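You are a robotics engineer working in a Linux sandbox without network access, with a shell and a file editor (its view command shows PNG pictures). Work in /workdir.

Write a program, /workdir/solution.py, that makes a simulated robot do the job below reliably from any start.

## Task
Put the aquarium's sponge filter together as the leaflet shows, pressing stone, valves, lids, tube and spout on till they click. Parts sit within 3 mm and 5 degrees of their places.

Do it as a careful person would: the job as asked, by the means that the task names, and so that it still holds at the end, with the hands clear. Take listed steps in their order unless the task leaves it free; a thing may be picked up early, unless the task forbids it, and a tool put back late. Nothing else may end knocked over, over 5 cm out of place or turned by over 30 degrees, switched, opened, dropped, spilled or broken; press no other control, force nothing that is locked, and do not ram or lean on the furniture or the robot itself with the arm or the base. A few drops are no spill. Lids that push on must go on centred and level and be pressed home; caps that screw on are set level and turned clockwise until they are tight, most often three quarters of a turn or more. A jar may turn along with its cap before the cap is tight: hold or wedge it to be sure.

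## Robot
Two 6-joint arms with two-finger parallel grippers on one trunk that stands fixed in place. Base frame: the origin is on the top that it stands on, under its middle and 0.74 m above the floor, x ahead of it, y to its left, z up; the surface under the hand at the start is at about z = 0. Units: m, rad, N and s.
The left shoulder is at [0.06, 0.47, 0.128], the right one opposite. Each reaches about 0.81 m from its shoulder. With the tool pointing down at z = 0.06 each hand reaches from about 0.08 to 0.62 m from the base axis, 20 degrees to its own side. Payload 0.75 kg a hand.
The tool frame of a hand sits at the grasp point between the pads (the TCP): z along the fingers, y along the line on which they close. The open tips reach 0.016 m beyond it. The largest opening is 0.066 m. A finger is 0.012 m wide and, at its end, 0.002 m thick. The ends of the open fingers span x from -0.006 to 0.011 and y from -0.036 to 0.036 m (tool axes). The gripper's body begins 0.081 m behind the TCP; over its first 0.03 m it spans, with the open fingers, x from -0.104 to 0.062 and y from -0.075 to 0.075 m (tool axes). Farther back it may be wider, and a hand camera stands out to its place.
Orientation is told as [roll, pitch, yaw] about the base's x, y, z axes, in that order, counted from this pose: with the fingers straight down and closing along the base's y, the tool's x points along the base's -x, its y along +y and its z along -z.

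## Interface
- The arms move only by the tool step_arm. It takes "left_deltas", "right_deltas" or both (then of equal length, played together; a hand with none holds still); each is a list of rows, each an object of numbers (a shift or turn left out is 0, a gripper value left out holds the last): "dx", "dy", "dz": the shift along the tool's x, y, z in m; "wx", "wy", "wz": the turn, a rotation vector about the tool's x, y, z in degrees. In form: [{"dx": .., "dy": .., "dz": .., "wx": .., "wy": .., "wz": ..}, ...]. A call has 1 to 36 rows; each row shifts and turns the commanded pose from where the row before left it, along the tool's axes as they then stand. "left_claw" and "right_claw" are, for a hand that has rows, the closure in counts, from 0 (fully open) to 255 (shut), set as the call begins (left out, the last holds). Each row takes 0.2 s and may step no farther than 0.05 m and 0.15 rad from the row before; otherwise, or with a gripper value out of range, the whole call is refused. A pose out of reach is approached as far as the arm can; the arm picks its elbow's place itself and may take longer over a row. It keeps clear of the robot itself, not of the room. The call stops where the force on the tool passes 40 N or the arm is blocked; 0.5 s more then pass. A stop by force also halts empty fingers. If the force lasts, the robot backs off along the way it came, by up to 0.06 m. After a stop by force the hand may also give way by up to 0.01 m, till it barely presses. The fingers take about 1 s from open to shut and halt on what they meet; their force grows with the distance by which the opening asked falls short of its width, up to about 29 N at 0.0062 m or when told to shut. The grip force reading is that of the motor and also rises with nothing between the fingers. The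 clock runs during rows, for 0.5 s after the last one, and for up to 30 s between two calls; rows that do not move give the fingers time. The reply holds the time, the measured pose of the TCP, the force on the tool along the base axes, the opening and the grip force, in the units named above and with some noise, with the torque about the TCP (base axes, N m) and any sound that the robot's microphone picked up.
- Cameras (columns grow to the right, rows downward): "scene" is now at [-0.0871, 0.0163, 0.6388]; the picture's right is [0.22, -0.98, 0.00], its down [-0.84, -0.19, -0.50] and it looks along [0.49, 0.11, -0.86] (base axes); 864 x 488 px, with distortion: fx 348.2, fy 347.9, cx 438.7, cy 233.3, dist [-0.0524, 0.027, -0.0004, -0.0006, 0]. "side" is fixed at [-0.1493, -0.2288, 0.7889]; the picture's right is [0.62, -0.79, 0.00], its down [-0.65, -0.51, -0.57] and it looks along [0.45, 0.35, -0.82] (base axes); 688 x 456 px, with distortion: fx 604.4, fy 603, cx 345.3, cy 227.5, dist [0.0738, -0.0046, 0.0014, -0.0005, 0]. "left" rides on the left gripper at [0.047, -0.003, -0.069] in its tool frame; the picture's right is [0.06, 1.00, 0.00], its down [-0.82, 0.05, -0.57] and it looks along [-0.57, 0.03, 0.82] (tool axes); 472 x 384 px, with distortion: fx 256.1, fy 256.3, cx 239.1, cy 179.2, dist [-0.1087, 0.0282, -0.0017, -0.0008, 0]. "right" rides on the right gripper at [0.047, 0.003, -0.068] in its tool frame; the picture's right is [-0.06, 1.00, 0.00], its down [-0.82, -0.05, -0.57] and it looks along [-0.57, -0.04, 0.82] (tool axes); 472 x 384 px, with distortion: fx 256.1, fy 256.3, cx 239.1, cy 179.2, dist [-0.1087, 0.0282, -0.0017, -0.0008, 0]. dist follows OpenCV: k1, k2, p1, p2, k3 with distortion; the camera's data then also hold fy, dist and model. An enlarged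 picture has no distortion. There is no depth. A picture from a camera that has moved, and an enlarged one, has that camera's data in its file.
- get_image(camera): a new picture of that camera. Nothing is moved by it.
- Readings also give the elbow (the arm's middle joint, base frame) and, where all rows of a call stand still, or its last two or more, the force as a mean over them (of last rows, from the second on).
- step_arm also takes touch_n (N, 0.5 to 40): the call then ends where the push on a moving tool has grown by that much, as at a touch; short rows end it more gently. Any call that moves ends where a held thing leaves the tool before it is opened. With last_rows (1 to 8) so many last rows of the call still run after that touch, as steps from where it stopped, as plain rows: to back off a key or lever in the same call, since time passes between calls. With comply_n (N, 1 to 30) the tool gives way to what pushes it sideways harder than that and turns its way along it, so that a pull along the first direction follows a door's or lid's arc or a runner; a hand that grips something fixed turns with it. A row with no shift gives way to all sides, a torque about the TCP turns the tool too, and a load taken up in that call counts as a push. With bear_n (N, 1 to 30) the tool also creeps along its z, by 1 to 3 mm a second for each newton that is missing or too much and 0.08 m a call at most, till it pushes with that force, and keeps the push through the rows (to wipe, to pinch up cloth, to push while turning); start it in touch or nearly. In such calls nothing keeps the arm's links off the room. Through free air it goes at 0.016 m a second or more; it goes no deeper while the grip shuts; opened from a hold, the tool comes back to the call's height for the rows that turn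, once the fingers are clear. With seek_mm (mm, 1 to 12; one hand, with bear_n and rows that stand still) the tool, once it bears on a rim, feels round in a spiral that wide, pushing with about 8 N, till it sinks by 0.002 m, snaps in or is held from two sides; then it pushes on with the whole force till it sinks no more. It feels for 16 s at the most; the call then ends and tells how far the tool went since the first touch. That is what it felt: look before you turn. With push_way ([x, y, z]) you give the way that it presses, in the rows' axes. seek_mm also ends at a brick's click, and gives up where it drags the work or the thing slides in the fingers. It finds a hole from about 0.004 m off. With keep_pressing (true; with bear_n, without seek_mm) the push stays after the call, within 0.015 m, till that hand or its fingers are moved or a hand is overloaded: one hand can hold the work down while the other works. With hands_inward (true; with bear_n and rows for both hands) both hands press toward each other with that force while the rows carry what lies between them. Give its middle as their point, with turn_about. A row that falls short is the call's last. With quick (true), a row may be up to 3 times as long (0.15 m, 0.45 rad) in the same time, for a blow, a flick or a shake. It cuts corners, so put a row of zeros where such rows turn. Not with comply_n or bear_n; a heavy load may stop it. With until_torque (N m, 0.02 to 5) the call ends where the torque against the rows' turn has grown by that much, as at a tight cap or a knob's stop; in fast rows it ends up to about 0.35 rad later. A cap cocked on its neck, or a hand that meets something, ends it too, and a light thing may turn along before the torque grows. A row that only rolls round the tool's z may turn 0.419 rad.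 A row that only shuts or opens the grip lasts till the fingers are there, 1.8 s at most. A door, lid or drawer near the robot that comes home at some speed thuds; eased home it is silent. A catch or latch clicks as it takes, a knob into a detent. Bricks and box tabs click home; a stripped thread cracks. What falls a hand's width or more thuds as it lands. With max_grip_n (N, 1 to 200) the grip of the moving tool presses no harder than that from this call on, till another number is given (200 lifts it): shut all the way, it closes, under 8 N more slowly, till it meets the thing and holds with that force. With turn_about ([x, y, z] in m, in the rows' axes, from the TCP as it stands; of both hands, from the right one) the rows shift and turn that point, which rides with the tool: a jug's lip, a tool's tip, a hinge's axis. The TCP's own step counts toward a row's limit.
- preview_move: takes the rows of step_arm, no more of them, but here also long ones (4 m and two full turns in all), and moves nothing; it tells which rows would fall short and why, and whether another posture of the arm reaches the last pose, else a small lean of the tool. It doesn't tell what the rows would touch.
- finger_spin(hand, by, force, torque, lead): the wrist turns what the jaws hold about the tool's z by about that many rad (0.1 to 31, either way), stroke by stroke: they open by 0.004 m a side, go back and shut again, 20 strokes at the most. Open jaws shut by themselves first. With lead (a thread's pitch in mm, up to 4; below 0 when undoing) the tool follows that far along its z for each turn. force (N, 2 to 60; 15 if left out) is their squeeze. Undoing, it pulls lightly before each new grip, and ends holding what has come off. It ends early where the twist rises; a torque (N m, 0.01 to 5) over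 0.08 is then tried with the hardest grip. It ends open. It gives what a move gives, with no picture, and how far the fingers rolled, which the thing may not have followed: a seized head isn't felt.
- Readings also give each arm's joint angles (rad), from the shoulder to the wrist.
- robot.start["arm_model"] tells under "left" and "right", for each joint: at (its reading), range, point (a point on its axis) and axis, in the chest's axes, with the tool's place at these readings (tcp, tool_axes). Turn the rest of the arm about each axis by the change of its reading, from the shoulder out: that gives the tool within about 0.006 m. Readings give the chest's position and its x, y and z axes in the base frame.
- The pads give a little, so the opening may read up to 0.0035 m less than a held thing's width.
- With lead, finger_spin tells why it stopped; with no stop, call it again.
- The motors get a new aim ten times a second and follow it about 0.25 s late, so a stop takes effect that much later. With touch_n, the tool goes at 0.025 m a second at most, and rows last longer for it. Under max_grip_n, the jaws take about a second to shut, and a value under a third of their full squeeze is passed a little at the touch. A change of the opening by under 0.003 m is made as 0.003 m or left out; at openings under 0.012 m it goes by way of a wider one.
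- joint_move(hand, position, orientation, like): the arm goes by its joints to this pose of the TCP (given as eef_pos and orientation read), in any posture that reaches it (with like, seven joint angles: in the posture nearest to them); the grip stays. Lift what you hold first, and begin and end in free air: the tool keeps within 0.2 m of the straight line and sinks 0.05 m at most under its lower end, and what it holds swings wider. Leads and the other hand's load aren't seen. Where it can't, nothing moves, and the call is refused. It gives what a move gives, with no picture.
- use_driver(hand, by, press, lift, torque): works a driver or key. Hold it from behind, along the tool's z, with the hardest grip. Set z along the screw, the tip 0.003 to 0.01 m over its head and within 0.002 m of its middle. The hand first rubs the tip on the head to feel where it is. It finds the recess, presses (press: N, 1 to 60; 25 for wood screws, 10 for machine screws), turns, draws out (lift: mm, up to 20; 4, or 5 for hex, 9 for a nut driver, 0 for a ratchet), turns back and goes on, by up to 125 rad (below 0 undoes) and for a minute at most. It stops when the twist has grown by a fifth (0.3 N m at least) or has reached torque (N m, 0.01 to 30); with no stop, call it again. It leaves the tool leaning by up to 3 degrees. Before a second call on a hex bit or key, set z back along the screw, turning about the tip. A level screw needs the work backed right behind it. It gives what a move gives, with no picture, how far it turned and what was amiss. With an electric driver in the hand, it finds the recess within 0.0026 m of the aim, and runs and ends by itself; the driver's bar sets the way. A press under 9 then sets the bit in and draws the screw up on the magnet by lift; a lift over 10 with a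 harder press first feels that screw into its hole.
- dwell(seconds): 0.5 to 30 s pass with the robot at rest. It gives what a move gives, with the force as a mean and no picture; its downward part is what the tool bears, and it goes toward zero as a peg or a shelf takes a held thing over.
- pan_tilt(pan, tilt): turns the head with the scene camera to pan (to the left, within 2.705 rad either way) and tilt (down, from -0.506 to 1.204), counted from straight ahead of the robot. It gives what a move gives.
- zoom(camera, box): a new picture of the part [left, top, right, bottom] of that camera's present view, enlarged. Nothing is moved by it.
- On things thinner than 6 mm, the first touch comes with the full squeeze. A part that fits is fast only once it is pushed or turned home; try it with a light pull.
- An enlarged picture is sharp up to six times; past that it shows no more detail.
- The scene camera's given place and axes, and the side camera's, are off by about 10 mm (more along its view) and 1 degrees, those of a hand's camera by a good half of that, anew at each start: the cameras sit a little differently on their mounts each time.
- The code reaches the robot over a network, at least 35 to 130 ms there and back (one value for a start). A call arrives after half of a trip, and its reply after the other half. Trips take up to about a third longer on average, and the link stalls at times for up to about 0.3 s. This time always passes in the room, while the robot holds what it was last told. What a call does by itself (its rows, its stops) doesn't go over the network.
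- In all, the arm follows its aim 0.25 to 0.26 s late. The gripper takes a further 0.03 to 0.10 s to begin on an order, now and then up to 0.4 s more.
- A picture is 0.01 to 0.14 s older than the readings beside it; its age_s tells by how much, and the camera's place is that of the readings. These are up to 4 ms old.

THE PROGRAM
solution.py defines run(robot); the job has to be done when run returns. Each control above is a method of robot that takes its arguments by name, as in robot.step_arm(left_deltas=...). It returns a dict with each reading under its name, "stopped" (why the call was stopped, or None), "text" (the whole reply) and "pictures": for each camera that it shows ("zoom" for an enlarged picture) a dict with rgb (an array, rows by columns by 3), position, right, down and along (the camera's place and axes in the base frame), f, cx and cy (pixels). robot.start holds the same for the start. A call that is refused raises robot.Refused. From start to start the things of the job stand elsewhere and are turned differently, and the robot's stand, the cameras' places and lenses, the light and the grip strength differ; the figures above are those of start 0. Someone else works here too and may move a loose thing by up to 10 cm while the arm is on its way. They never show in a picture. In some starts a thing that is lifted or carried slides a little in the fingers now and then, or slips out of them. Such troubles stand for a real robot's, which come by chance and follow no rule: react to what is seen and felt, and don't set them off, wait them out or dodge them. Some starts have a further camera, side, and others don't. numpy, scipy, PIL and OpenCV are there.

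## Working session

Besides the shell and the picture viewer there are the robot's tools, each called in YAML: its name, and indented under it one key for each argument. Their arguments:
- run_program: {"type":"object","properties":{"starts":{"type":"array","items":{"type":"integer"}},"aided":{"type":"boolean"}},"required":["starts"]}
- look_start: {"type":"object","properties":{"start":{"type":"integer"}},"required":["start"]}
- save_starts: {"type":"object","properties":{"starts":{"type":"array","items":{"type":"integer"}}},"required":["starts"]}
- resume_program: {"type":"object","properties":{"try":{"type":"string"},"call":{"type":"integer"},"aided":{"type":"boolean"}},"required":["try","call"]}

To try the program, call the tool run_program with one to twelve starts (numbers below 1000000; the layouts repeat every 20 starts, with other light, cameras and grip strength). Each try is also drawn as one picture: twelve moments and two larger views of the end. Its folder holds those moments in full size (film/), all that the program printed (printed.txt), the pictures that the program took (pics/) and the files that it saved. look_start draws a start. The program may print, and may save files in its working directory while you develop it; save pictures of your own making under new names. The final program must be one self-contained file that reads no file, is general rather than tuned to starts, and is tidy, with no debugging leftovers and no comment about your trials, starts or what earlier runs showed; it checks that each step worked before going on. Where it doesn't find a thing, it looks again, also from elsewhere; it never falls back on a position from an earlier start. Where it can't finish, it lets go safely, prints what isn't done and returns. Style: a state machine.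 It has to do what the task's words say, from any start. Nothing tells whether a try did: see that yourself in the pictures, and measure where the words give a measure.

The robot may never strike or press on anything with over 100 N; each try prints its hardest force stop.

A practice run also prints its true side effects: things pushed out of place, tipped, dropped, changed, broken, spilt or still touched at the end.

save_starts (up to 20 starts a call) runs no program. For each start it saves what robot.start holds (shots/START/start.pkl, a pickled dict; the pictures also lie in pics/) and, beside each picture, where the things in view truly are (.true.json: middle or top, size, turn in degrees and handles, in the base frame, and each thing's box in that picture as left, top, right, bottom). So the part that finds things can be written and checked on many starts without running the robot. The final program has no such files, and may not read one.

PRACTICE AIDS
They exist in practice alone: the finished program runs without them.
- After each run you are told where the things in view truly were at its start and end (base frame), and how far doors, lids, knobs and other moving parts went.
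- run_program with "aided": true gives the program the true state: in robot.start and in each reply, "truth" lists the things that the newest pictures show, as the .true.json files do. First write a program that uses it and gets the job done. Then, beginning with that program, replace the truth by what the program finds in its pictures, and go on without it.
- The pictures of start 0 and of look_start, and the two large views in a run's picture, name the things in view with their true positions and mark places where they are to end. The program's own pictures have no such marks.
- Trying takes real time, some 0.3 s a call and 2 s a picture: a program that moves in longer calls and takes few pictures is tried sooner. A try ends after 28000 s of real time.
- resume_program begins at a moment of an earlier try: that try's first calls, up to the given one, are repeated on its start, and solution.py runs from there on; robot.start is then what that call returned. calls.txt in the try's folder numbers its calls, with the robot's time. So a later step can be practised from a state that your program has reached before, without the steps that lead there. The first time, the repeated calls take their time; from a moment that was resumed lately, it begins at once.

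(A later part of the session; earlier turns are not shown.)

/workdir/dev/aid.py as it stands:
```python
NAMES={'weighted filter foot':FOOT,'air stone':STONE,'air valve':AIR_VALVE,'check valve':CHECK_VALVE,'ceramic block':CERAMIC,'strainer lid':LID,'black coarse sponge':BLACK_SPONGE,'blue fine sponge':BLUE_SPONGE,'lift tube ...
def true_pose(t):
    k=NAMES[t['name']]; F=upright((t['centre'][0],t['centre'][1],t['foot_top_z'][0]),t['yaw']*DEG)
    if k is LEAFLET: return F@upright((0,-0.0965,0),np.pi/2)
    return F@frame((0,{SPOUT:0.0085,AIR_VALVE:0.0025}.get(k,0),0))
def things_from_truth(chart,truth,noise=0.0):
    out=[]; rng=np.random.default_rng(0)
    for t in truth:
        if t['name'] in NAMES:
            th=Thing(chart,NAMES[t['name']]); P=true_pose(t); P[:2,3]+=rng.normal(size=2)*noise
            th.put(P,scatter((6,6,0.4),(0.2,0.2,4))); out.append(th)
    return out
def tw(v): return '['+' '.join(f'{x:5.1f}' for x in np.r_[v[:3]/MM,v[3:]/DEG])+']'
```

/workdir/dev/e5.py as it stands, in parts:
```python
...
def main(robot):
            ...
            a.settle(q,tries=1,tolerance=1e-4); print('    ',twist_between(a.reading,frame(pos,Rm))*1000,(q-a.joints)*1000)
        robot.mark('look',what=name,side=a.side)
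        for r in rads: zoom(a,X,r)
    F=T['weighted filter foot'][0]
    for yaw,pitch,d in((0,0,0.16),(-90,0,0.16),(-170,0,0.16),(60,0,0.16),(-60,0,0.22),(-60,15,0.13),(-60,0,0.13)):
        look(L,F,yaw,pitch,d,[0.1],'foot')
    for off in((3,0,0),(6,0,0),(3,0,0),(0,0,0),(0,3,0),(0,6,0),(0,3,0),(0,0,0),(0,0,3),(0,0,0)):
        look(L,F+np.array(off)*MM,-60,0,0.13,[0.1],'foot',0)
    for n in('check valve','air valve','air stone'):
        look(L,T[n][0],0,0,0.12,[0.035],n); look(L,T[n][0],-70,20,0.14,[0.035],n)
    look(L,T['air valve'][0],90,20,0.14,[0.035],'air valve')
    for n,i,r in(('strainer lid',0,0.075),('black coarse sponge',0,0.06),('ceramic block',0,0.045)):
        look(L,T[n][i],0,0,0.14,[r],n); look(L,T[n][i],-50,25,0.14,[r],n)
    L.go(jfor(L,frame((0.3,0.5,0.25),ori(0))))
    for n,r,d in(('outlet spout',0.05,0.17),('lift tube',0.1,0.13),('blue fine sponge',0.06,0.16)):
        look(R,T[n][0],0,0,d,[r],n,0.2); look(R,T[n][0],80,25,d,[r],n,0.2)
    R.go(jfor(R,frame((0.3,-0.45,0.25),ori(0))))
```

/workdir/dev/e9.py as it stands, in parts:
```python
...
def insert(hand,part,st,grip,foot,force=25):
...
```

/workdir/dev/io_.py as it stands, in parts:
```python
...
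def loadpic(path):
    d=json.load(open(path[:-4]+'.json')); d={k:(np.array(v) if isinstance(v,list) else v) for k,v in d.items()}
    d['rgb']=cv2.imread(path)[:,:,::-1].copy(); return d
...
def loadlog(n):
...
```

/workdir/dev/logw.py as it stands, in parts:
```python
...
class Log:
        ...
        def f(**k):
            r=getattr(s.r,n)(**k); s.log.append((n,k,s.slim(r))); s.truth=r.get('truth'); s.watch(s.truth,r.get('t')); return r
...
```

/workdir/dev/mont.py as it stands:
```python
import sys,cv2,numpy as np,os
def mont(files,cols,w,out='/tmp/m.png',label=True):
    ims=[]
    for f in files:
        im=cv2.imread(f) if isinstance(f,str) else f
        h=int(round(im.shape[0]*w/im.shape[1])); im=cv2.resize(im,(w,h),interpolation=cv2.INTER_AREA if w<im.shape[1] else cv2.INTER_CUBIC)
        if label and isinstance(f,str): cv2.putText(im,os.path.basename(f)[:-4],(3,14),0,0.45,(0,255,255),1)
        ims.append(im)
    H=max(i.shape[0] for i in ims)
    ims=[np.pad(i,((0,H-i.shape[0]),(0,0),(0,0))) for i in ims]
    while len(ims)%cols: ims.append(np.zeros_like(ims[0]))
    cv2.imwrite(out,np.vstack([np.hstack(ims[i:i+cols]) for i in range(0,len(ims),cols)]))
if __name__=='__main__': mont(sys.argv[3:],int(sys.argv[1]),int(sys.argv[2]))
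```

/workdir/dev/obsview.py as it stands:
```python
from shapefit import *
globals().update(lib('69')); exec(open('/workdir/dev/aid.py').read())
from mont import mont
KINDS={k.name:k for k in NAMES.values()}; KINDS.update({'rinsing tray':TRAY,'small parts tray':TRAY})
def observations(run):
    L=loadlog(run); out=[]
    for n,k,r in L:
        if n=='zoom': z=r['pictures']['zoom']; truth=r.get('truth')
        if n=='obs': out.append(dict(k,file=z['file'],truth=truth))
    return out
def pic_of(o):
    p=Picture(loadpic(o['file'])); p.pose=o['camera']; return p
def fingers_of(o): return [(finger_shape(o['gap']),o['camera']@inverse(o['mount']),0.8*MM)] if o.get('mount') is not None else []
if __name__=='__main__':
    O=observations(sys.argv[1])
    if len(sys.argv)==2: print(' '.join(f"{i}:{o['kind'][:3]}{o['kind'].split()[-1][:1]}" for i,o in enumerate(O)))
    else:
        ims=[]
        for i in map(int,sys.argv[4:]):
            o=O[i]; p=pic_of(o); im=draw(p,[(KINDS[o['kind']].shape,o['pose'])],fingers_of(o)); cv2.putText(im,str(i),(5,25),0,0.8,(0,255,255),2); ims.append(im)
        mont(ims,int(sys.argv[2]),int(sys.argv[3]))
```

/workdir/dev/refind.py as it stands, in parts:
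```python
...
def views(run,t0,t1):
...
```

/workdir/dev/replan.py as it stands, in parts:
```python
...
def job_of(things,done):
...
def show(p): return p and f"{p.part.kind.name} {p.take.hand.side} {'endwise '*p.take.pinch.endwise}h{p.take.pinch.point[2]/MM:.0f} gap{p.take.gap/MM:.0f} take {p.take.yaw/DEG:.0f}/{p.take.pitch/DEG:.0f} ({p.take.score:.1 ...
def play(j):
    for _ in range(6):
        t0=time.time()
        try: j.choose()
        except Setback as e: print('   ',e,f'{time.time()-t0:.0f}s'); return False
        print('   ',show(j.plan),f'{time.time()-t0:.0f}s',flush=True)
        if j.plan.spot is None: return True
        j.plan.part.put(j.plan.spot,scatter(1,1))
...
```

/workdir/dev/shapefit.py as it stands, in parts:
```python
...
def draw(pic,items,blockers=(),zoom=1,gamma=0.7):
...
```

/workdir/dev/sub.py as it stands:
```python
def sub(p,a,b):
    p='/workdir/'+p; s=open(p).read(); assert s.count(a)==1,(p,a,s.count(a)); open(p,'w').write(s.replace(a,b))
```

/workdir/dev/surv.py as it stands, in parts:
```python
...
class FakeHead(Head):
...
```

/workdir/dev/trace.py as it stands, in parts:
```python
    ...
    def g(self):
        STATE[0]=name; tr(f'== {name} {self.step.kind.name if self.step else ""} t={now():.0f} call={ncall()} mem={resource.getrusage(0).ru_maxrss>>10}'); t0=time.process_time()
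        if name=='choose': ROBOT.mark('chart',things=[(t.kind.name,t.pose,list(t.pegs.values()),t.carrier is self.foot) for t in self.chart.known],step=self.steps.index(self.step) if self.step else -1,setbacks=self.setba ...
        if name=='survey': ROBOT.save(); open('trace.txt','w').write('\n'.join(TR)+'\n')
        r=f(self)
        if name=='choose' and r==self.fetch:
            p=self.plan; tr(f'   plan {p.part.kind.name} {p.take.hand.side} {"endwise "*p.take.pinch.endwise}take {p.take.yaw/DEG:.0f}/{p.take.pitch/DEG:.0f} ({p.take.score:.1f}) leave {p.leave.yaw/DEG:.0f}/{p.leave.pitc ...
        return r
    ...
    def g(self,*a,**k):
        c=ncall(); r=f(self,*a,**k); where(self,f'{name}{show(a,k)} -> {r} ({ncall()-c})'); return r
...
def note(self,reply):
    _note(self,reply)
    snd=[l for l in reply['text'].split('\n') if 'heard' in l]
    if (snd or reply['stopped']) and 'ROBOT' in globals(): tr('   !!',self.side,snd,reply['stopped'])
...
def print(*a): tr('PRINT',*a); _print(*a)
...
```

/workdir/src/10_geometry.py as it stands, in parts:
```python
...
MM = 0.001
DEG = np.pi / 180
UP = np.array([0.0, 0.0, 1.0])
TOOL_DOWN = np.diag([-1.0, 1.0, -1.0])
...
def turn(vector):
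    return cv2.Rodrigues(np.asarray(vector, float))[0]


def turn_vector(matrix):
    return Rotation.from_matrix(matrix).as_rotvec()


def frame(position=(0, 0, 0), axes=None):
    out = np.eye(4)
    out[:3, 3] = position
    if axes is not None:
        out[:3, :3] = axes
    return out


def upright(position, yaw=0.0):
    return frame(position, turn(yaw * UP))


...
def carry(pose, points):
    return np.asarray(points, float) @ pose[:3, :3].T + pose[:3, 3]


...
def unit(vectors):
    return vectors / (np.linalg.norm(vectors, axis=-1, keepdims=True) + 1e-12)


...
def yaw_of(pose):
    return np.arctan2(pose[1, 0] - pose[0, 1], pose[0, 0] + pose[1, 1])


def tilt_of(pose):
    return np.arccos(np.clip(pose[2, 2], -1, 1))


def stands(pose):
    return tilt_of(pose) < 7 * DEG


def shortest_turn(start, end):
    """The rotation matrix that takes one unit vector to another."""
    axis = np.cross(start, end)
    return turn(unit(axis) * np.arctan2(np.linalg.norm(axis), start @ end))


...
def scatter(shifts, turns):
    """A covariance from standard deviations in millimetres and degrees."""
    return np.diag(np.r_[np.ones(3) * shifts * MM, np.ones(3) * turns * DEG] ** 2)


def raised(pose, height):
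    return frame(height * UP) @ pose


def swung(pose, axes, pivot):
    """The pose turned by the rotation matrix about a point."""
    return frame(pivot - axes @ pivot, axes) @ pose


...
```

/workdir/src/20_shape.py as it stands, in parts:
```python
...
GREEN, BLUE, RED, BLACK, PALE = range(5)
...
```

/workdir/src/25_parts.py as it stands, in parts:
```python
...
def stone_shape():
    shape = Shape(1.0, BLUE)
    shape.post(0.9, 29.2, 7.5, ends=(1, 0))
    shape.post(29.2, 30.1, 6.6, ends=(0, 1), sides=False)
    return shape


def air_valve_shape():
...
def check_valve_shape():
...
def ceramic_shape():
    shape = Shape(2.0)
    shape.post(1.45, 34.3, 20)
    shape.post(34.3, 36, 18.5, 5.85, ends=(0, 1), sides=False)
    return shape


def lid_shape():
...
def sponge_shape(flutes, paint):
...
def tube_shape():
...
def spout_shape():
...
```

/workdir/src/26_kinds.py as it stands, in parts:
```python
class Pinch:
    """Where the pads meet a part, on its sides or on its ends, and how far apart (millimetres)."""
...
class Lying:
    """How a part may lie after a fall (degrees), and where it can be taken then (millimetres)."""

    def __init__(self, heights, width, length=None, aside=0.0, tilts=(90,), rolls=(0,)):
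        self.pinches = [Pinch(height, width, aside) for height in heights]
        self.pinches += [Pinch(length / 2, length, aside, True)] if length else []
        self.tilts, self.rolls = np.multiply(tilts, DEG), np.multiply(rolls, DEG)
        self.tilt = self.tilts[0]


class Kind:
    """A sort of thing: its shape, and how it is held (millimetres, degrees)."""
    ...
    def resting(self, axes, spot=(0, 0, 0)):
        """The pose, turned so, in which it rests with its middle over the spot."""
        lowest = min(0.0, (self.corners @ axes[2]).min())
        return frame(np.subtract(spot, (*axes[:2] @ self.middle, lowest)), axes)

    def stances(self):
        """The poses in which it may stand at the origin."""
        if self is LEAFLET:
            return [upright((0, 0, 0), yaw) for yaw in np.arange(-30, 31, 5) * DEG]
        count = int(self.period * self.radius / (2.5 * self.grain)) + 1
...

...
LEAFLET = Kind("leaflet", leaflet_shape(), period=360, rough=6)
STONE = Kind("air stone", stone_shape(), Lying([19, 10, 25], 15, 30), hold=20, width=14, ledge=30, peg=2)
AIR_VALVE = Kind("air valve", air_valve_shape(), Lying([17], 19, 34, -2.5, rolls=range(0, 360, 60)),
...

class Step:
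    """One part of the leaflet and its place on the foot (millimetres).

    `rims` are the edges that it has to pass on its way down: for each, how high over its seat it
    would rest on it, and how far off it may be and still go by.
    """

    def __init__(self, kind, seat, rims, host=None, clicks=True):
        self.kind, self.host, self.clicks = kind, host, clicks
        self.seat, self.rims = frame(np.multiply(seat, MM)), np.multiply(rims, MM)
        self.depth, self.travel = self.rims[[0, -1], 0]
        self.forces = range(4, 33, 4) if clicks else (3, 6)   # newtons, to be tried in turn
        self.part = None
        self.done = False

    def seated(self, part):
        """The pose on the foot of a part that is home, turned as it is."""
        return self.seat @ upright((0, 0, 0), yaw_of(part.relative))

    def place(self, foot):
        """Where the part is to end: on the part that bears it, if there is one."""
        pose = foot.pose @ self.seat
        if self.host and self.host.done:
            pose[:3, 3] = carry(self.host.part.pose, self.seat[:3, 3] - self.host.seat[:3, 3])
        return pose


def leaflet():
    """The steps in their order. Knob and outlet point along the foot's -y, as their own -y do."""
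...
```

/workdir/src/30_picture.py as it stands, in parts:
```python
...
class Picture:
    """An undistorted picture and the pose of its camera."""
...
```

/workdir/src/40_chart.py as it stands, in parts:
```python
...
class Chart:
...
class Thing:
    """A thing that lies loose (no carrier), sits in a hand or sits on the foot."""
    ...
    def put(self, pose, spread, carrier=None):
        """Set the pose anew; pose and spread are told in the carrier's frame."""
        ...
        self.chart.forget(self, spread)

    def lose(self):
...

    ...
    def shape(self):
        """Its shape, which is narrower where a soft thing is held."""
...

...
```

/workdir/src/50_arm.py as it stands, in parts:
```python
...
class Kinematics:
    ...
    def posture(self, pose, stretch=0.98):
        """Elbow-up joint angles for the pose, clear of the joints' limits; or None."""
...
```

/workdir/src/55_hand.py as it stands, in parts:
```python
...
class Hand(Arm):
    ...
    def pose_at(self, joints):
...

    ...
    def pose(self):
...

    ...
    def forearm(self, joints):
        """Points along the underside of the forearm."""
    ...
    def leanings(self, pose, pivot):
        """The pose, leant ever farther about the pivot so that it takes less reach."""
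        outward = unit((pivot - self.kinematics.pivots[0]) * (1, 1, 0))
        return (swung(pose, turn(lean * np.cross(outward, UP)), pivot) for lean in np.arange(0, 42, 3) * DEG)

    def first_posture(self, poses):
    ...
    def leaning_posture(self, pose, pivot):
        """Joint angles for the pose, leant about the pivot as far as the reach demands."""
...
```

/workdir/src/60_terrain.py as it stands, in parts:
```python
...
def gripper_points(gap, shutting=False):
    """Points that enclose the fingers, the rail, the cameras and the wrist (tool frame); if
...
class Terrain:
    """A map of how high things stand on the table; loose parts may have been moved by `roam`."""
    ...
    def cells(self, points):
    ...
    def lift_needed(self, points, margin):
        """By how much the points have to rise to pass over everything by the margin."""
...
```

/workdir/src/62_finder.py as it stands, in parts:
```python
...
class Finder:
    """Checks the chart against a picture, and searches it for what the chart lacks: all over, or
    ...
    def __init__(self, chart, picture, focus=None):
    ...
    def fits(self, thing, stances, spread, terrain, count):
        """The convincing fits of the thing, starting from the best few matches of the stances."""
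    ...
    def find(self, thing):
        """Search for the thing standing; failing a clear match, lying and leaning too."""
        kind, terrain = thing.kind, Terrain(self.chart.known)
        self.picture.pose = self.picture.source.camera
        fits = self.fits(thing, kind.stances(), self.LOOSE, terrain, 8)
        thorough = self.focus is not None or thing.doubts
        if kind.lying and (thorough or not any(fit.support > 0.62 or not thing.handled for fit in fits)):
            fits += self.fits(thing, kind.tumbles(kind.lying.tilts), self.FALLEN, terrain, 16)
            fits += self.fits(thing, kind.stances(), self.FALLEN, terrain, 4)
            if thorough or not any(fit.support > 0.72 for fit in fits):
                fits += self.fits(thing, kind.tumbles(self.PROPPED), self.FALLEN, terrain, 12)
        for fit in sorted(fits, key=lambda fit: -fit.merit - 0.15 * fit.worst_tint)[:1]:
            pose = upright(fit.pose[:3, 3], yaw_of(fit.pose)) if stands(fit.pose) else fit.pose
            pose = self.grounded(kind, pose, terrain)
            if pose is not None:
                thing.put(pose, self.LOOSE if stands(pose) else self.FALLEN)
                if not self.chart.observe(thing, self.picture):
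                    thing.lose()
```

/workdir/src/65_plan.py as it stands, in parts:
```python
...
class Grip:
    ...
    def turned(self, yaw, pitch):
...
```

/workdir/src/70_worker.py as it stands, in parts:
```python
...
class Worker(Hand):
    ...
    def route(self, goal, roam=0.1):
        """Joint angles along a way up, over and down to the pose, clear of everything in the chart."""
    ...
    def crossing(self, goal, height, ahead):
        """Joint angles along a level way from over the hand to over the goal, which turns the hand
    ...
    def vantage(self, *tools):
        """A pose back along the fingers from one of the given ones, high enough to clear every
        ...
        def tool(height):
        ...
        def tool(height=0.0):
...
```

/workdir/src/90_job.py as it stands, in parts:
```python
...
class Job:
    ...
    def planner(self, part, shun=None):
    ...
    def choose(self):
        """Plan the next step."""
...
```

```bash
cd /workdir; sed -n '532,548p;1283,1300p' runs/023_start55/trace.txt | cut -c1-200; echo; grep -n "free way" runs/023_start53/trace.txt | head -1; awk 'NR>1030 && NR<1100' runs/023_start53/trace.txt | grep -v " obs" | cut -c1-200 | head -40
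```

```text
   plan check valve left take 60/-36 (-5.1) leave 0/54 (-3.4) spot (array([110., 120.,   0.]), 0) 8s
== fetch check valve t=800 call=479 mem=487
   travel -> None (2) tip [113.75 198.58 169.87] F [ 0.9 -1.5  4. ] gap 23.7  
   spread -> None (1) tip [114.06 198.85 168.66] F [ 0.1 -3.7  3.7] gap 35.7  
     obs248 check valve    n=231 sup=0.59 tint=0.94 sur= 1.5 d=[ -0.6  -0.7  -2.0  -0.1  -0.0  -0.2] ok=True
     obs248 check valve    n=229 sup=0.59 tint=0.97 sur= 0.6 d=[ -0.6  -0.6  -2.8   0.2  -0.1  -0.3] ok=True
   travel -> None (2) tip [112.19 196.62  19.94] F [ 2.9 -0.9  5.2] gap 35.7  
     obs249 check valve    n=233 sup=0.62 tint=0.90 sur= 3.9 d=[ -2.2  -2.2   2.3  -0.8   0.3  -0.4] ok=True
   settle -> True (1) tip [109.7  193.84  22.86] F [ 4.4 -3.  -2.3] gap 35.7  
     obs250 check valve    n=240 sup=0.74 tint=0.88 sur= 1.1 d=[ -0.0  -0.2   0.2  -0.6   0.4  -0.1] ok=True
   !! left [] stopped in row 3 (left hand): the force on the tool passed its limit at 41 N (the readings are from after the stop); the commanded pose is now the measured one
   settle -> False (11) tip [109.46 194.11   3.32] F [-1.   0.1 -2.3] gap 36.0  stopped in row 3 (left hand): the force on the tool passed its limit at 41 N (the readings are from after the stop); the
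     obs251 check valve    n=176 sup=0.77 tint=0.91 sur= 0.3 d=[ -0.1  -0.2   0.4  -0.3   0.2  -0.0] ok=True
   pick -> None (24) tip [110.39 196.61  27.07] F [-1.3  1.1 -7. ] gap 11.7  
== relay check valve t=855 call=503 mem=487
   travel -> None (2) tip [113.13 118.62  34.94] F [-0.6 -2.1  3.1] gap 11.7  
     obs252 check valve    n=174 sup=0.82 tint=0.67 sur= 0.3 d=[ -0.2   0.0   0.1   0.0  -0.2  -0.0] ok=True
     obs553 lift tube      n=268 sup=0.65 tint=0.98 sur= 2.6 d=[ -2.0  -0.6  -1.8  -0.2  -0.1   0.0] ok=True
== choose lift tube t=2061 call=1284 mem=546
   plan lift tube right take 90/36 (-4.8) leave 0/-55 (-3.0) spot (array([100., -30.,   0.]), 0) 6s
== fetch lift tube t=2061 call=1284 mem=546
PRINT Setback: the right arm finds no free way
== recover lift tube t=2061 call=1284 mem=546
== survey lift tube t=2061 call=1284 mem=546
     obs554 foot           n=398 sup=0.74 tint=0.83 sur= 6.0 d=[ -1.1   0.2   1.6   0.0   0.0  -0.1] ok=True
     obs555 leaflet        n=186 sup=0.81 tint=0.88 sur= 0.6 d=[  1.6  -1.6   4.4  -0.1  -0.1  -0.0] ok=True
     obs556 tray           n=340 sup=0.83 tint=1.00 sur= 4.2 d=[ -1.9  -2.4  -0.7   0.1   0.1   1.4] ok=True
     obs557 tray           n=336 sup=0.75 tint=1.00 sur= 0.6 d=[ -0.5  -0.5  -0.8  -0.0  -0.2   0.5] ok=True
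     obs558 spout          n=177 sup=0.80 tint=0.82 sur= 0.5 d=[  0.3  -0.2  -0.4  -0.0   0.1  -0.0] ok=True
     obs559 strainer lid   n=225 sup=0.74 tint=0.95 sur= 0.1 d=[  0.2  -0.1  -0.5   0.0   0.0  -0.0] ok=True
     obs560 blue sponge    n=245 sup=0.93 tint=1.00 sur= 0.5 d=[ -1.1  -0.2   0.8   0.0  -0.1   0.6] ok=True
     obs561 lift tube      n=268 sup=0.65 tint=0.98 sur= 2.7 d=[ -2.0  -0.6  -1.9  -0.2  -0.1   0.0] ok=True
== choose lift tube t=2079 call=1294 mem=546
   plan lift tube right take 90/30 (-4.8) leave -150/-61 (-3.4) spot (array([240., 160.,   0.]), 0) 7s
== fetch lift tube t=2079 call=1294 mem=546

1122:PRINT Setback: the right arm finds no free way
   bear(6) -> True (1) at [-0.56 -0.57 -6.35] tilt 0.2 T(199,107,b53,tilt180,yaw106) F [ 1.6 -2.5  7.5] gap 48.6  
== release blue sponge t=1502 call=969 mem=487
   bear(0) -> True (1) at [-0.59 -0.9  -6.85] tilt 0.1 T(199,107,b53,tilt180,yaw106) F [ 2.1 -4.  -0.6] gap 48.5  
   spread -> None (1) at [-0.5  -0.95 -6.85] tilt 0.1 T(199,107,b53,tilt180,yaw106) F [ 2.  -4.3 -0.8] gap 60.4  
== check blue sponge t=1507 call=972 mem=487
== judge blue sponge t=1507 call=974 mem=487
== survey lift tube t=1507 call=974 mem=487
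   travel -> None (2) tip [256.76 659.77 259.9 ] F [-4.5 -5.7 -5.6] gap 60.4  
== choose lift tube t=1517 call=986 mem=487
   plan lift tube left take 165/0 (-3.2) leave -150/0 (-0.2) spot None 0s
== fetch lift tube t=1517 call=986 mem=487
   travel -> None (2) tip [241.73 -49.83 172.15] F [-0.7 -2.2  3.8] gap 60.4  
   spread -> None (1) tip [242.09 -49.99 166.77] F [-0.7 -0.8  0.2] gap 47.5  
   travel -> None (1) tip [241.47 -55.46 144.8 ] F [-6.8 20.4 -6. ] gap 47.5  
   settle -> True (2) tip [241.05 -53.95 149.22] F [-7.  19.4 -5.5] gap 47.5  
   settle -> False (14) tip [240.66 -53.7   96.12] F [-0.2 -1.  -2.6] gap 47.5  
   pick -> None (27) at [ 95.62 159.34   3.53] tilt 0.1 T(238,-53,b30,tilt0,yaw-90) F [-5.9 19.4 -5.2] gap 23.9  
   travel -> None (1) at [ 64.59 108.97  72.57] tilt 0.7 T(242,5,b98,tilt1,yaw-90) F [  6.6 -18.5   4.4] gap 23.9  
   !! left ['heard: thud'] None
PRINT dropped lift tube T(238,76,b-3,tilt63,yaw-129)
PRINT Setback: the lift tube is no longer in the fingers
== recover lift tube t=1571 call=1018 mem=487
   spread -> None (1) tip [256.08   3.58 238.5 ] F [  7.5 -18.7   8.1] gap 10.1  
== survey lift tube t=1575 call=1021 mem=487
   travel -> None (2) tip [251.09 656.45 255.58] F [-4.9 -5.2 -5.2] gap 10.1  
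   find lift tube True [238.45  16.39  10.86] 87 tilt 63 60s 0.74/0.94 0.74/0.94 0.65/0.99 T(238,76,b-3,tilt63,yaw-129)
== choose lift tube t=1585 call=1033 mem=498
== examine lift tube t=1585 call=1033 mem=498
   travel -> None (2) tip [212.04  96.67 163.99] F [ 2.1 -3.5  3.3] gap 10.1  
   spread -> None (1) tip [211.44  96.59 163.29] F [ 3.6 -3.6  3.6] gap 65.7  
   find lift tube True [267.12 152.06  13.31] -99 tilt 99 4s 0.69/0.94 0.69/0.94 0.60/0.96 T(238,76,b-3,tilt63,yaw-129)
   travel -> None (2) tip [258.85 658.49 260.81] F [-4.1 -6.4 -5.8] gap 65.7  
== choose lift tube t=1638 call=1041 mem=498
   plan lift tube right take 81/36 (-7.9) leave 0/-63 (-3.5) spot (array([160., -20.,   0.]), 0) 7s
== fetch lift tube t=1638 call=1041 mem=498
   travel -> None (1) tip [229.36 -80.36 166.63] F [-0.4  1.1  3.7] gap 62.1  
   spread -> None (1) tip [229.36 -80.39 165.52] F [0.9 0.9 3.7] gap 46.2  
   travel -> None (1) tip [240.23  38.8   40.89] F [-0.5 -0.3  3.4] gap 46.2  
   settle -> True (2) tip [243.43  43.14  43.43] F [-1.9 -1.9 -5. ] gap 46.2  
```

```bash
cd /workdir; awk 'NR>1096 && NR<1135' runs/023_start53/trace.txt | cut -c1-200 | head -40; cd dev; cat > /tmp/st.py <<'E'
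from obsview import *
O=observations('23_53')
ims=[]
idx=[i for i,o in enumerate(O) if o['kind']=='lift tube' and o['side']!='scene'][-7:]+[i for i,o in enumerate(O) if o['kind']=='air valve' and o['side']!='scene'][-1:]
O2=observations('23_55'); idx2=[i for i,o in enumerate(O2) if o['kind']=='strainer lid' and o['side']!='scene' and not stands(o['post'])][-2:]
for o,i in [(O[i],i) for i in idx]+[(O2[i],i) for i in idx2]:
    p=pic_of(o); im=draw(p,[(KINDS[o['kind']].shape,o['pose'])],fingers_of(o)); cv2.putText(im,str(i),(5,25),0,0.8,(0,255,255),2); ims.append(im)
mont(ims,5,330)
E
python3 - < /tmp/st.py
```

```text
     obs475 lift tube      n=201 sup=0.48 tint=0.98 sur= 1.9 d=[  9.7   8.4  -0.1  -5.0   0.6  -5.0] ok=True
   settle -> True (2) tip [243.43  43.14  43.43] F [-1.9 -1.9 -5. ] gap 46.2  
     obs476 lift tube      n=152 sup=0.28 tint=0.93 sur= 4.8 d=[  2.0  -0.6   3.0   1.2   0.4  -0.0] ok=True
     obs476 lift tube      n=182 sup=0.52 tint=0.96 sur= 6.0 d=[-15.8  19.0   3.3  -5.7  -0.6   5.7] ok=True
   settle -> True (2) tip [238.21  60.92  15.3 ] F [-0.2 -3.6 -0.7] gap 46.2  
     obs477 lift tube      n=207 sup=0.24 tint=0.96 sur= 0.6 d=[ -0.3  -0.5   0.2   0.1   0.1  -0.2] ok=True
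     obs477 lift tube      n=134 sup=0.47 tint=0.96 sur=15.4 d=[ -1.3  -4.5  44.5  20.2  -2.8  -0.1] ok=True
     obs478 lift tube      n=241 sup=0.56 tint=0.90 sur=19.3 d=[  2.4  -4.1  16.3   5.4  -0.3  -0.9] ok=True
     obs478 lift tube      n=243 sup=0.63 tint=0.89 sur= 1.3 d=[  1.4  -9.0  15.2   5.8  -1.3  -1.3] ok=True
   pick -> None (15) tip [236.62  59.35  34.83] F [ 0.7 -0.8 -6.7] gap 21.1  
== relay lift tube t=1679 call=1056 mem=498
   travel -> None (2) tip [141.27 -17.75 133.43] F [1.7 1.1 3.4] gap 20.9  
     obs479 lift tube      n=239 sup=0.54 tint=0.92 sur= 1.0 d=[  0.1   0.2  -0.1   0.1  -0.0   0.0] ok=True
     obs479 lift tube      n=239 sup=0.54 tint=0.91 sur= 0.0 d=[  0.1   0.3  -0.1   0.2   0.0  -0.0] ok=True
     obs480 lift tube      n=239 sup=0.51 tint=0.91 sur= 0.2 d=[  0.0   0.0  -0.0   0.0   0.0   0.0] ok=True
     obs480 lift tube      n=238 sup=0.59 tint=0.93 sur= 3.6 d=[  0.3  -0.2  11.5   0.0  -0.8   0.1] ok=True
   settle -> True (1) tip [140.97 -19.2  107.72] F [2.  4.1 1.7] gap 20.9  
   bear(0.5) -> True (1) tip [140.73 -18.8  102.55] F [-4.  -6.4  4.2] gap 20.9  
   bear(0.5) -> True (1) tip [141.05 -18.43 101.15] F [ -8.6 -12.2   5.7] gap 20.9  
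   bear(0.5) -> True (1) tip [141.36 -18.08 100.96] F [ -7.5 -11.4   6.9] gap 20.9  
   bear(0.5) -> True (1) tip [141.46 -17.98 100.96] F [ -8.1 -11.3   6.4] gap 20.9  
   bear(0) -> True (1) tip [142.05 -16.96 102.34] F [ -7.1 -10.8   1.8] gap 20.9  
   spread -> None (1) tip [142.06 -16.82 102.45] F [-3.4 -6.   0.7] gap 35.0  
     obs481 lift tube      n=263 sup=0.65 tint=0.94 sur= 0.3 d=[ -0.4  -0.2  -0.9  -0.1   0.2  -0.0] ok=True
== survey lift tube t=1710 call=1069 mem=498
PRINT Setback: the right arm finds no free way
== recover lift tube t=1710 call=1069 mem=498
== survey lift tube t=1715 call=1071 mem=498
PRINT Setback: the right arm finds no free way
== recover lift tube t=1715 call=1071 mem=498
== survey lift tube t=1718 call=1073 mem=498
PRINT Setback: the right arm finds no free way
== recover lift tube t=1718 call=1073 mem=498
== survey lift tube t=1721 call=1075 mem=498
PRINT Setback: the right arm finds no free way
== recover lift tube t=1721 call=1075 mem=498
== survey lift tube t=1724 call=1077 mem=498
PRINT Setback: the right arm finds no free way
```

View /tmp/m.png

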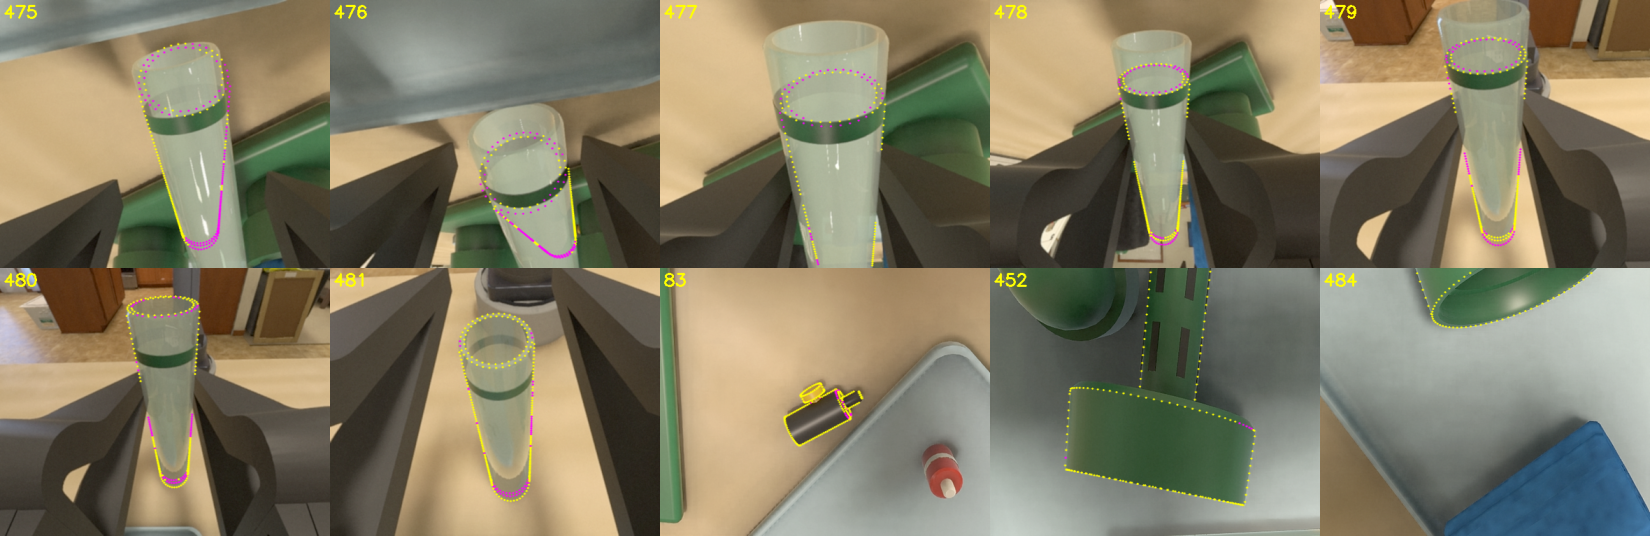

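```bash
cd /workdir/dev; cat > /tmp/st.py <<'E'
from replan import *
L=loadlog('23_53'); O=observations('23_53'); o=O[481]
last=[r for n,k,r in L if n=='step_arm']
t0=[r for r in last if abs(r['t']-1710)<1.5][-1]
j=job_of(o['others']+[(o['kind'],o['post'])],9); h=j.hands[1]
for r in (t0,last[-1]):
    h.note(r); print(h.reading[:3,3]/MM, h.reading[:3,2], h.joints)
    goal=upright((0.33,-0.52,0.28),0)@frame(axes=TOOL_DOWN); T=Terrain(j.chart.known); pts=gripper_points(round(h.gap,3))
    for height in (0.28,0.32,0.38):
        for ahead in (-1,0.24):
            p=h.crossing(goal,height,ahead)
            print(height,ahead,len(p),[ (round(T.lift_needed(carry(h.pose_at(q),pts),0.004)/MM),round(T.lift_needed(h.forearm(q),0.004)/MM)) for q in p][:12])
    print([h.posture(raised(h.pose,d),0.985) is not None for d in np.arange(0,0.2,0.02)])
E
python3 - < /tmp/st.py
cat > /tmp/st2.py <<'E'
from replan import *
for run,name in (('23_53','air valve'),('23_55','strainer lid')):
    marks=[k for n,k,r in loadlog(run) if n=='chart' and k['step']>=0 and leaflet()[k['step']].kind.name==name]
    k=marks[-1]; j=job_of([t[:3] for t in k['things']],k['step'])
    for t in j.chart.known: print('  ',t.kind.name,(t.middle/MM).round(),round(tilt_of(t.pose)/DEG),round(yaw_of(t.pose)/DEG)) if not t.carrier else 0
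    part=[t for t in j.loose if t.kind.name==name and t.known][0]; P=j.planner(part)
    img=cv2.cvtColor(np.clip(P.terrain.heights*8000,0,255).astype(np.uint8),cv2.COLOR_GRAY2BGR); c=P.terrain.cells(part.middle)
    img=cv2.resize(img[c[1]-50:c[1]+50,c[0]-50:c[0]+50],None,fx=6,fy=6,interpolation=0)
    for l in part.kind.shape.lumps:
        u=((carry(part.pose,l)[:,:2]-P.terrain.ORIGIN)/P.terrain.CELL-c+50.5)*6; cv2.polylines(img,[cv2.convexHull(u.astype(np.int32))],True,(0,255,0))
    cv2.imwrite(f'/tmp/t{run}.png',img)
cv2.imwrite('/tmp/m.png',np.hstack([cv2.imread(f'/tmp/t{r}.png') for r in ('23_53','23_55')]))
E
python3 - < /tmp/st2.py
```

```text
[151.6 -15.1 138.7] [-0.981 -0.04  -0.188] [1.015 0.847 1.085 1.143 2.038 1.065]
0.28 -1 0 []
0.28 0.24 0 []
0.32 -1 0 []
0.32 0.24 0 []
0.38 -1 0 []
0.38 0.24 0 []
[True, True, True, False, False, False, False, False, False, False]
[155.1  -1.6 185.5] [-0.97   0.054 -0.238] [1.008 0.76  1.052 1.187 1.985 0.885]
0.28 -1 0 []
0.28 0.24 0 []
0.32 -1 0 []
0.32 0.24 0 []
0.38 -1 0 []
0.38 0.24 0 []
[True, False, False, False, False, False, False, False, False, False]
   foot [245. 135.  20.] 0 -152
   leaflet [592. 217. 131.] 0 7
   tray [294. -93.   6.] 0 89
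   tray [279. 350.   6.] 0 -10
   spout [ 227. -133.   28.] 0 -90
   strainer lid [ 307. -152.   51.] 0 0
   strainer lid [302. 407.  51.] 0 0
   black sponge [340. 332.  37.] 0 35
   blue sponge [358. -86.  36.] 0 -1
   ceramic block [301. -35.  23.] 0 0
   ceramic block [391. 139.  19.] 0 0
   air valve [221. 245.   3.] 89 -29
   lift tube [236. -53.  74.] 0 0
   check valve [282. 319.  10.] 90 147
   foot [341.  93.  20.] 0 12
   leaflet [551.  38. 131.] 0 5
   tray [302. 349.   6.] 0 89
   tray [ 296. -103.    6.] 0 -1
   spout [ 226. -144.   28.] 0 -83
   strainer lid [ 244. -114.   23.] 105 164
   black sponge [362. 339.  37.] 0 -1
   blue sponge [149. -10.  33.] 0 179
   lift tube [104. 177.  12.] 91 -89
```

View /tmp/m.png

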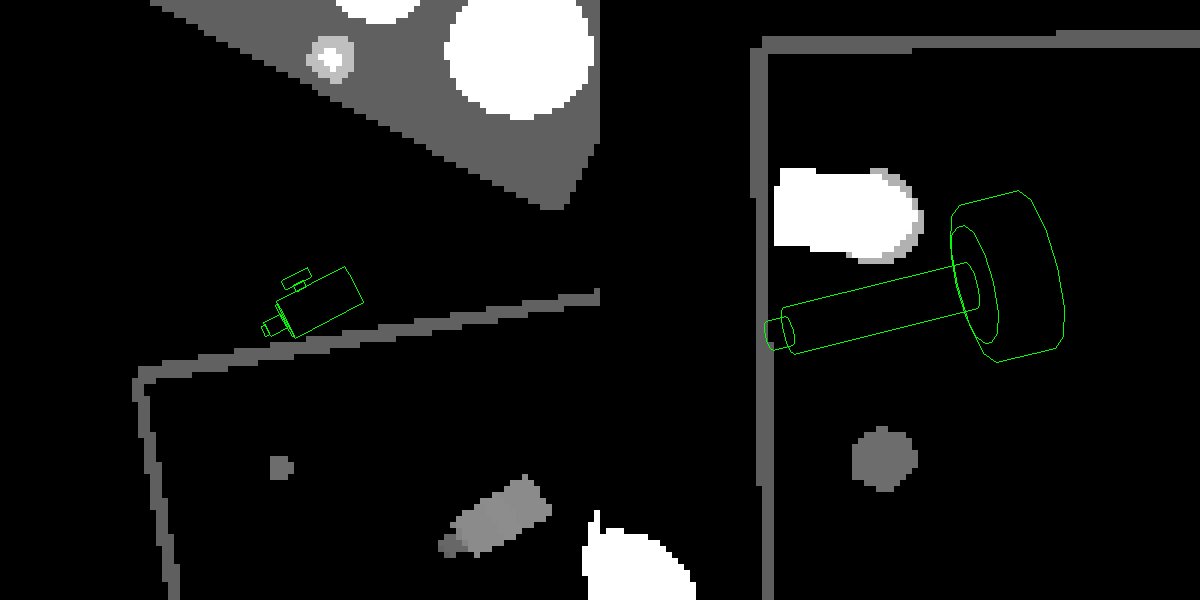

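```bash
cd /workdir; python3 - <<'E'
import sys
sys.path.insert(0,'/workdir/dev')
from sub import sub
sub('src/55_hand.py','''        """The pose, leant ever farther about the pivot so that it takes less reach."""
        outward = unit((pivot - self.kinematics.pivots[0]) * (1, 1, 0))
        return (swung(pose, turn(lean * np.cross(outward, UP)), pivot) for lean in np.arange(0, 42, 3) * DEG)
''','''        """The pose, leant ever farther about the pivot so that it takes less reach; then set ever more upright."""
        outward = unit((pivot - self.kinematics.pivots[0]) * (1, 1, 0))
        swings = [lean * np.cross(outward, UP) for lean in np.arange(0, 42, 3) * DEG]
        swings += [share * turn_vector(shortest_turn(pose[:3, 2], -UP)) for share in (0.25, 0.5, 1.0)]
        return (swung(pose, turn(swing), pivot) for swing in swings)
''')
sub('src/26_kinds.py','''    def __init__(self, heights, width, length=None, aside=0.0, tilts=(90,), rolls=(0,)):
        self.pinches = [Pinch(height, width, aside) for height in heights]
        self.pinches += [Pinch(length / 2, length, aside, True)] if length else []
''','''    def __init__(self, *pinches, length=None, tilts=(90,), rolls=(0,)):
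        self.pinches = [Pinch(*pinch) for pinch in pinches]
        self.pinches += [Pinch(length / 2, length, *pinches[0][2:], endwise=True)] if length else []
''')
s=open('src/26_kinds.py').read()
a=s.index('STONE = Kind'); b=s.index('\n\nclass Step')
s=s[:a]+'''STONE = Kind("air stone", stone_shape(), Lying((19, 15), (10, 15), (25, 15), length=30),
             hold=20, width=14, ledge=30, peg=2)
AIR_VALVE = Kind("air valve", air_valve_shape(), Lying((17, 19, -2.5), (5, 14), length=34, rolls=range(0, 360, 60)),
                 hold=14, width=13, period=360, facing=90, ledge=25, peg=3)
CHECK_VALVE = Kind("check valve", check_valve_shape(), Lying((20, 14), (9, 14), length=37),
                   hold=14, width=13, ledge=27, peg=3)
CERAMIC = Kind("ceramic block", ceramic_shape(), Lying((22, 40), (12, 40), length=36),
               hold=34, width=39, ledge=36, straddle=20)
LID = Kind("strainer lid", lid_shape(), Lying((55, 16), (42, 16), (70, 16), (11, 54), tilts=(106, 92)),
           hold=33, width=16, ledge=24)
SPONGE = dict(lying=Lying((44, 52), (32, 52)), hold=46, width=50, soft=True, ledge=65, straddle=28, rough=0.3)
BLACK_SPONGE = Kind("black sponge", sponge_shape(8, BLACK), period=45, **SPONGE)
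BLUE_SPONGE = Kind("blue sponge", sponge_shape(12, BLUE), period=30, **SPONGE)
TUBE = Kind("lift tube", tube_shape(), Lying((105, 25), (80, 25), (55, 25), (30, 25), tilts=(90, 72, 108)),
            hold=102, width=24, ledge=118, peg=10)
SPOUT = Kind("spout", spout_shape(), Lying((24, 45, -10), length=48, rolls=(0, 180, 270)),
             hold=12, width=30, period=360, facing=-90, ledge=18, peg=12)
'''+s[b:]
open('src/26_kinds.py','w').write(s)
sub('src/62_finder.py','''        fits = self.fits(thing, kind.stances(), self.LOOSE, terrain, 8)
''','''        fits = [] if self.focus is None else self.fits(thing, [kind.resting(thing.pose[:3, :3])], self.FALLEN, terrain, 2)
        fits += self.fits(thing, kind.stances(), self.LOOSE, terrain, 8)
''')
E
cd dev; python3 - < /tmp/st.py; cat > /tmp/st2.py <<'E'
from replan import *
for run,name in (('23_53','air valve'),('23_55','strainer lid')):
    marks=[k for n,k,r in loadlog(run) if n=='chart' and k['step']>=0 and leaflet()[k['step']].kind.name==name]
    k=marks[-1]; j=job_of([t[:3] for t in k['things']],k['step']); play(j)
E
python3 - < /tmp/st2.py
cat > /tmp/st3.py <<'E'
import sys; sys.argv=['','23_53','lift tube']
from refind import *
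O=observations('23_53'); head=[o for o in O if o['kind']=='lift tube' and o['side']=='scene' and 50<tilt_of(o['post'])/DEG<70][0]
kind=TUBE; ims=[]
for what,t,tiles,k,truth in views('23_53',1586,1640):
    if what!='close': continue
    chart=Chart(); p=Picture(loadpic(tiles[0]['file'])); p.pose=k['camera']; p.source=FakeHead(chart,p.pose); p.source.own_blockers=lambda:fingers_of(k)
    for n,P in k['others']+[(k['kind'],k['post'])]:
        if n!=kind.name: Thing(chart,KINDS[n]).put(P,scatter(1,1))
    th=Thing(chart,kind); th.put(head['post'],scatter(1,1)); place=th.middle; ims.append(draw(p,[(kind.shape,th.pose)])); th.lose(); F=Finder(chart,p,place); got=[]; f0=F.fits
    F.fits=lambda *a:(got.append(f0(*a)),got[-1])[1]; F.find(th)
    print(th.known,(th.middle/MM).round(),tilt_of(th.pose)/DEG,[[f'{f.support:.2f}/{f.tint:.2f}/{f.worst_tint:.2f}/{tilt_of(f.pose)/DEG:.0f}' for f in g] for g in got])
    p.pose=p.source.camera; ims.append(draw(p,[(kind.shape,th.pose)]))
mont(ims,2,500)
E
python3 - < /tmp/st3.py
```

```text
[151.6 -15.1 138.7] [-0.981 -0.04  -0.188] [1.015 0.847 1.085 1.143 2.038 1.065]
0.28 -1 27 [(-133, -284), (-122, -311), (-123, -319), (-237, -330), (-230, -338), (-227, -350), (-256, -373), (-219, -378), (-216, -382), (-254, -195), (-251, -197), (-258, -199)]
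0.28 0.24 0 []
0.32 -1 0 []
0.32 0.24 0 []
0.38 -1 0 []
0.38 0.24 0 []
[True, True, True, False, False, False, False, False, False, False]
[155.1  -1.6 185.5] [-0.97   0.054 -0.238] [1.008 0.76  1.052 1.187 1.985 0.885]
0.28 -1 26 [(-121, -257), (-132, -277), (-130, -292), (-232, -332), (-216, -348), (-214, -356), (-213, -362), (-223, -369), (-216, -374), (-257, -194), (-255, -196), (-256, -198)]
0.28 0.24 0 []
0.32 -1 0 []
0.32 0.24 0 []
0.38 -1 0 []
0.38 0.24 0 []
[True, False, False, False, False, False, False, False, False, False]
    no way is seen to bring the air valve 1s
    strainer lid right h11 gap66 take 166/0 (-2.0) leave 30/-1 (array([ 260., -303.,   32.]), 106) 8s
    strainer lid right h55 gap38 take 30/-42 (-5.6) leave -180/64 (array([140., -90.,   0.]), 0) 4s
    strainer lid left h33 gap38 take -75/0 (-2.3) leave -45/0 None 0s
True [239.  78.  43.] 62.4257735499454 [['0.69/0.95/0.53/62', '0.58/0.93/0.38/78', '0.59/0.93/0.00/110', '0.57/0.98/0.98/88', '0.60/0.96/0.00/113', '0.69/0.95/0.51/62', '0.53/0.92/0.00/36', '0.69/0.95/0.00/129'], [], ['0.58/0.93/0.38/78', '0.59/0.93/0.00/110', '0.57/0.98/0.98/88', '0.60/0.96/0.00/113'], [], ['0.69/0.95/0.51/62', '0.53/0.92/0.00/36', '0.69/0.95/0.00/129']]
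```

View /tmp/m.png

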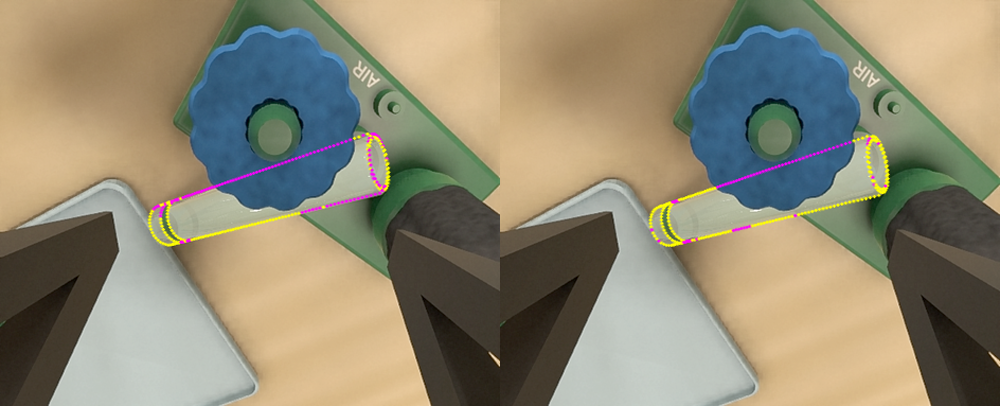

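```bash
cd /workdir; python3 - <<'E'
import sys
sys.path.insert(0,'/workdir/dev')
from sub import sub
sub('src/55_hand.py','''        """The pose, leant ever farther about the pivot so that it takes less reach; then set ever more upright."""
        outward = unit((pivot - self.kinematics.pivots[0]) * (1, 1, 0))
        swings = [lean * np.cross(outward, UP) for lean in np.arange(0, 42, 3) * DEG]
        swings += [share * turn_vector(shortest_turn(pose[:3, 2], -UP)) for share in (0.25, 0.5, 1.0)]
        return (swung(pose, turn(swing), pivot) for swing in swings)
''','''        """The pose, leant ever farther about the pivot so that it takes less reach; for a hand that
        lies flat, then also from a more upright start."""
        outward = np.cross(unit((pivot - self.kinematics.pivots[0]) * (1, 1, 0)), UP)
        righting = turn_vector(shortest_turn(pose[:3, 2], -UP))
        shares = np.linspace(0, 1, int(np.linalg.norm(righting) / (30 * DEG)) + 1)
        return (swung(pose, turn(lean * outward) @ turn(share * righting), pivot)
                for share in shares for lean in np.arange(0, 42, 3) * DEG)
''')
sub('src/62_finder.py','''        fits = [] if self.focus is None else self.fits(thing, [kind.resting(thing.pose[:3, :3])], self.FALLEN, terrain, 2)
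        fits += self.fits(thing, kind.stances(), self.LOOSE, terrain, 8)
        thorough = self.focus is not None or thing.doubts
''','''        close = self.focus is not None
        fits = self.fits(thing, [kind.resting(thing.pose[:3, :3])], self.FALLEN, terrain, 2) if close else []
        fits += self.fits(thing, kind.stances(), self.LOOSE, terrain, 8)
        thorough = close or thing.doubts
''')
E
cd dev; python3 - < /tmp/st.py | cut -c1-100; cat > /tmp/st4.py <<'E'
from replan import *
marks=[k for n,k,r in loadlog('23_55') if n=='chart' and k['step']==9]
for k in marks[:2]:
    j=job_of([t[:3] for t in k['things'] if not(t[0]=='strainer lid' and not t[3]) and not (t[0]=='blue sponge')],9)
    j.choose(); print(show(j.plan)); h=j.plan.take.hand; g=j.plan.take; part=j.plan.part
    v=h.vantage(g.turned(g.yaw,np.clip(g.pitch,0,35*DEG)).tool(part.pose),g.tool(part.pose)); print(v[:3,3]/MM,v[:3,2],len(h.route(v)))
    q=h.leaning_posture(v,v[:3,3]); T=Terrain(j.chart.known); print(T.lift_needed(h.forearm(q),0.004),T.lift_needed(carry(v,gripper_points(0.05)),0.004))
E
python3 - < /tmp/st4.py
```

```text
[151.6 -15.1 138.7] [-0.981 -0.04  -0.188] [1.015 0.847 1.085 1.143 2.038 1.065]
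0.28 -1 27 [(-133, -284), (-122, -311), (-123, -319), (-237, -330), (-230, -338), (-227, -350), (-25
0.28 0.24 27 [(-133, -284), (-121, -291), (-220, -287), (-247, -293), (-252, -294), (-255, -293), (-
0.32 -1 26 [(-162, -313), (-166, -335), (-166, -349), (-271, -360), (-265, -369), (-264, -375), (-27
0.32 0.24 26 [(-162, -313), (-157, -313), (-290, -312), (-287, -311), (-294, -308), (-294, -333), (-
0.38 -1 25 [(-214, -328), (-230, -348), (-231, -360), (-321, -369), (-319, -376), (-314, -381), (-33
0.38 0.24 29 [(-214, -328), (-214, -329), (-214, -330), (-303, -331), (-299, -333), (-295, -335), (-
[True, True, True, False, False, False, False, False, False, False]
[155.1  -1.6 185.5] [-0.97   0.054 -0.238] [1.008 0.76  1.052 1.187 1.985 0.885]
0.28 -1 25 [(-119, -283), (-126, -313), (-125, -322), (-247, -333), (-223, -346), (-216, -369), (-21
0.28 0.24 25 [(-119, -283), (-118, -289), (-123, -287), (-244, -294), (-255, -295), (-254, -296), (-
0.32 -1 24 [(-155, -312), (-170, -335), (-168, -351), (-273, -363), (-259, -371), (-253, -377), (-26
0.32 0.24 25 [(-155, -312), (-155, -313), (-159, -313), (-281, -313), (-293, -313), (-292, -312), (-
0.38 -1 23 [(-212, -329), (-212, -350), (-233, -363), (-323, -372), (-312, -378), (-307, -193), (-32
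0.38 0.24 27 [(-212, -329), (-212, -330), (-214, -331), (-294, -333), (-290, -335), (-283, -338), (-
[True, False, False, False, False, False, False, False, False, False]
lift tube left h105 gap47 take -90/-36 (-4.8) leave -90/55 (array([390., 200.,   0.]), 0)
[104.266 139.211 190.   ] [-0. -0. -1.] 15
-0.19448496346371585 -0.17000000128502796
lift tube left h105 gap47 take -90/-36 (-4.8) leave -90/55 (array([390., 200.,   0.]), 0)
[104.266 139.211 190.   ] [-0. -0. -1.] 15
-0.19448496346371585 -0.17000000128502796
```

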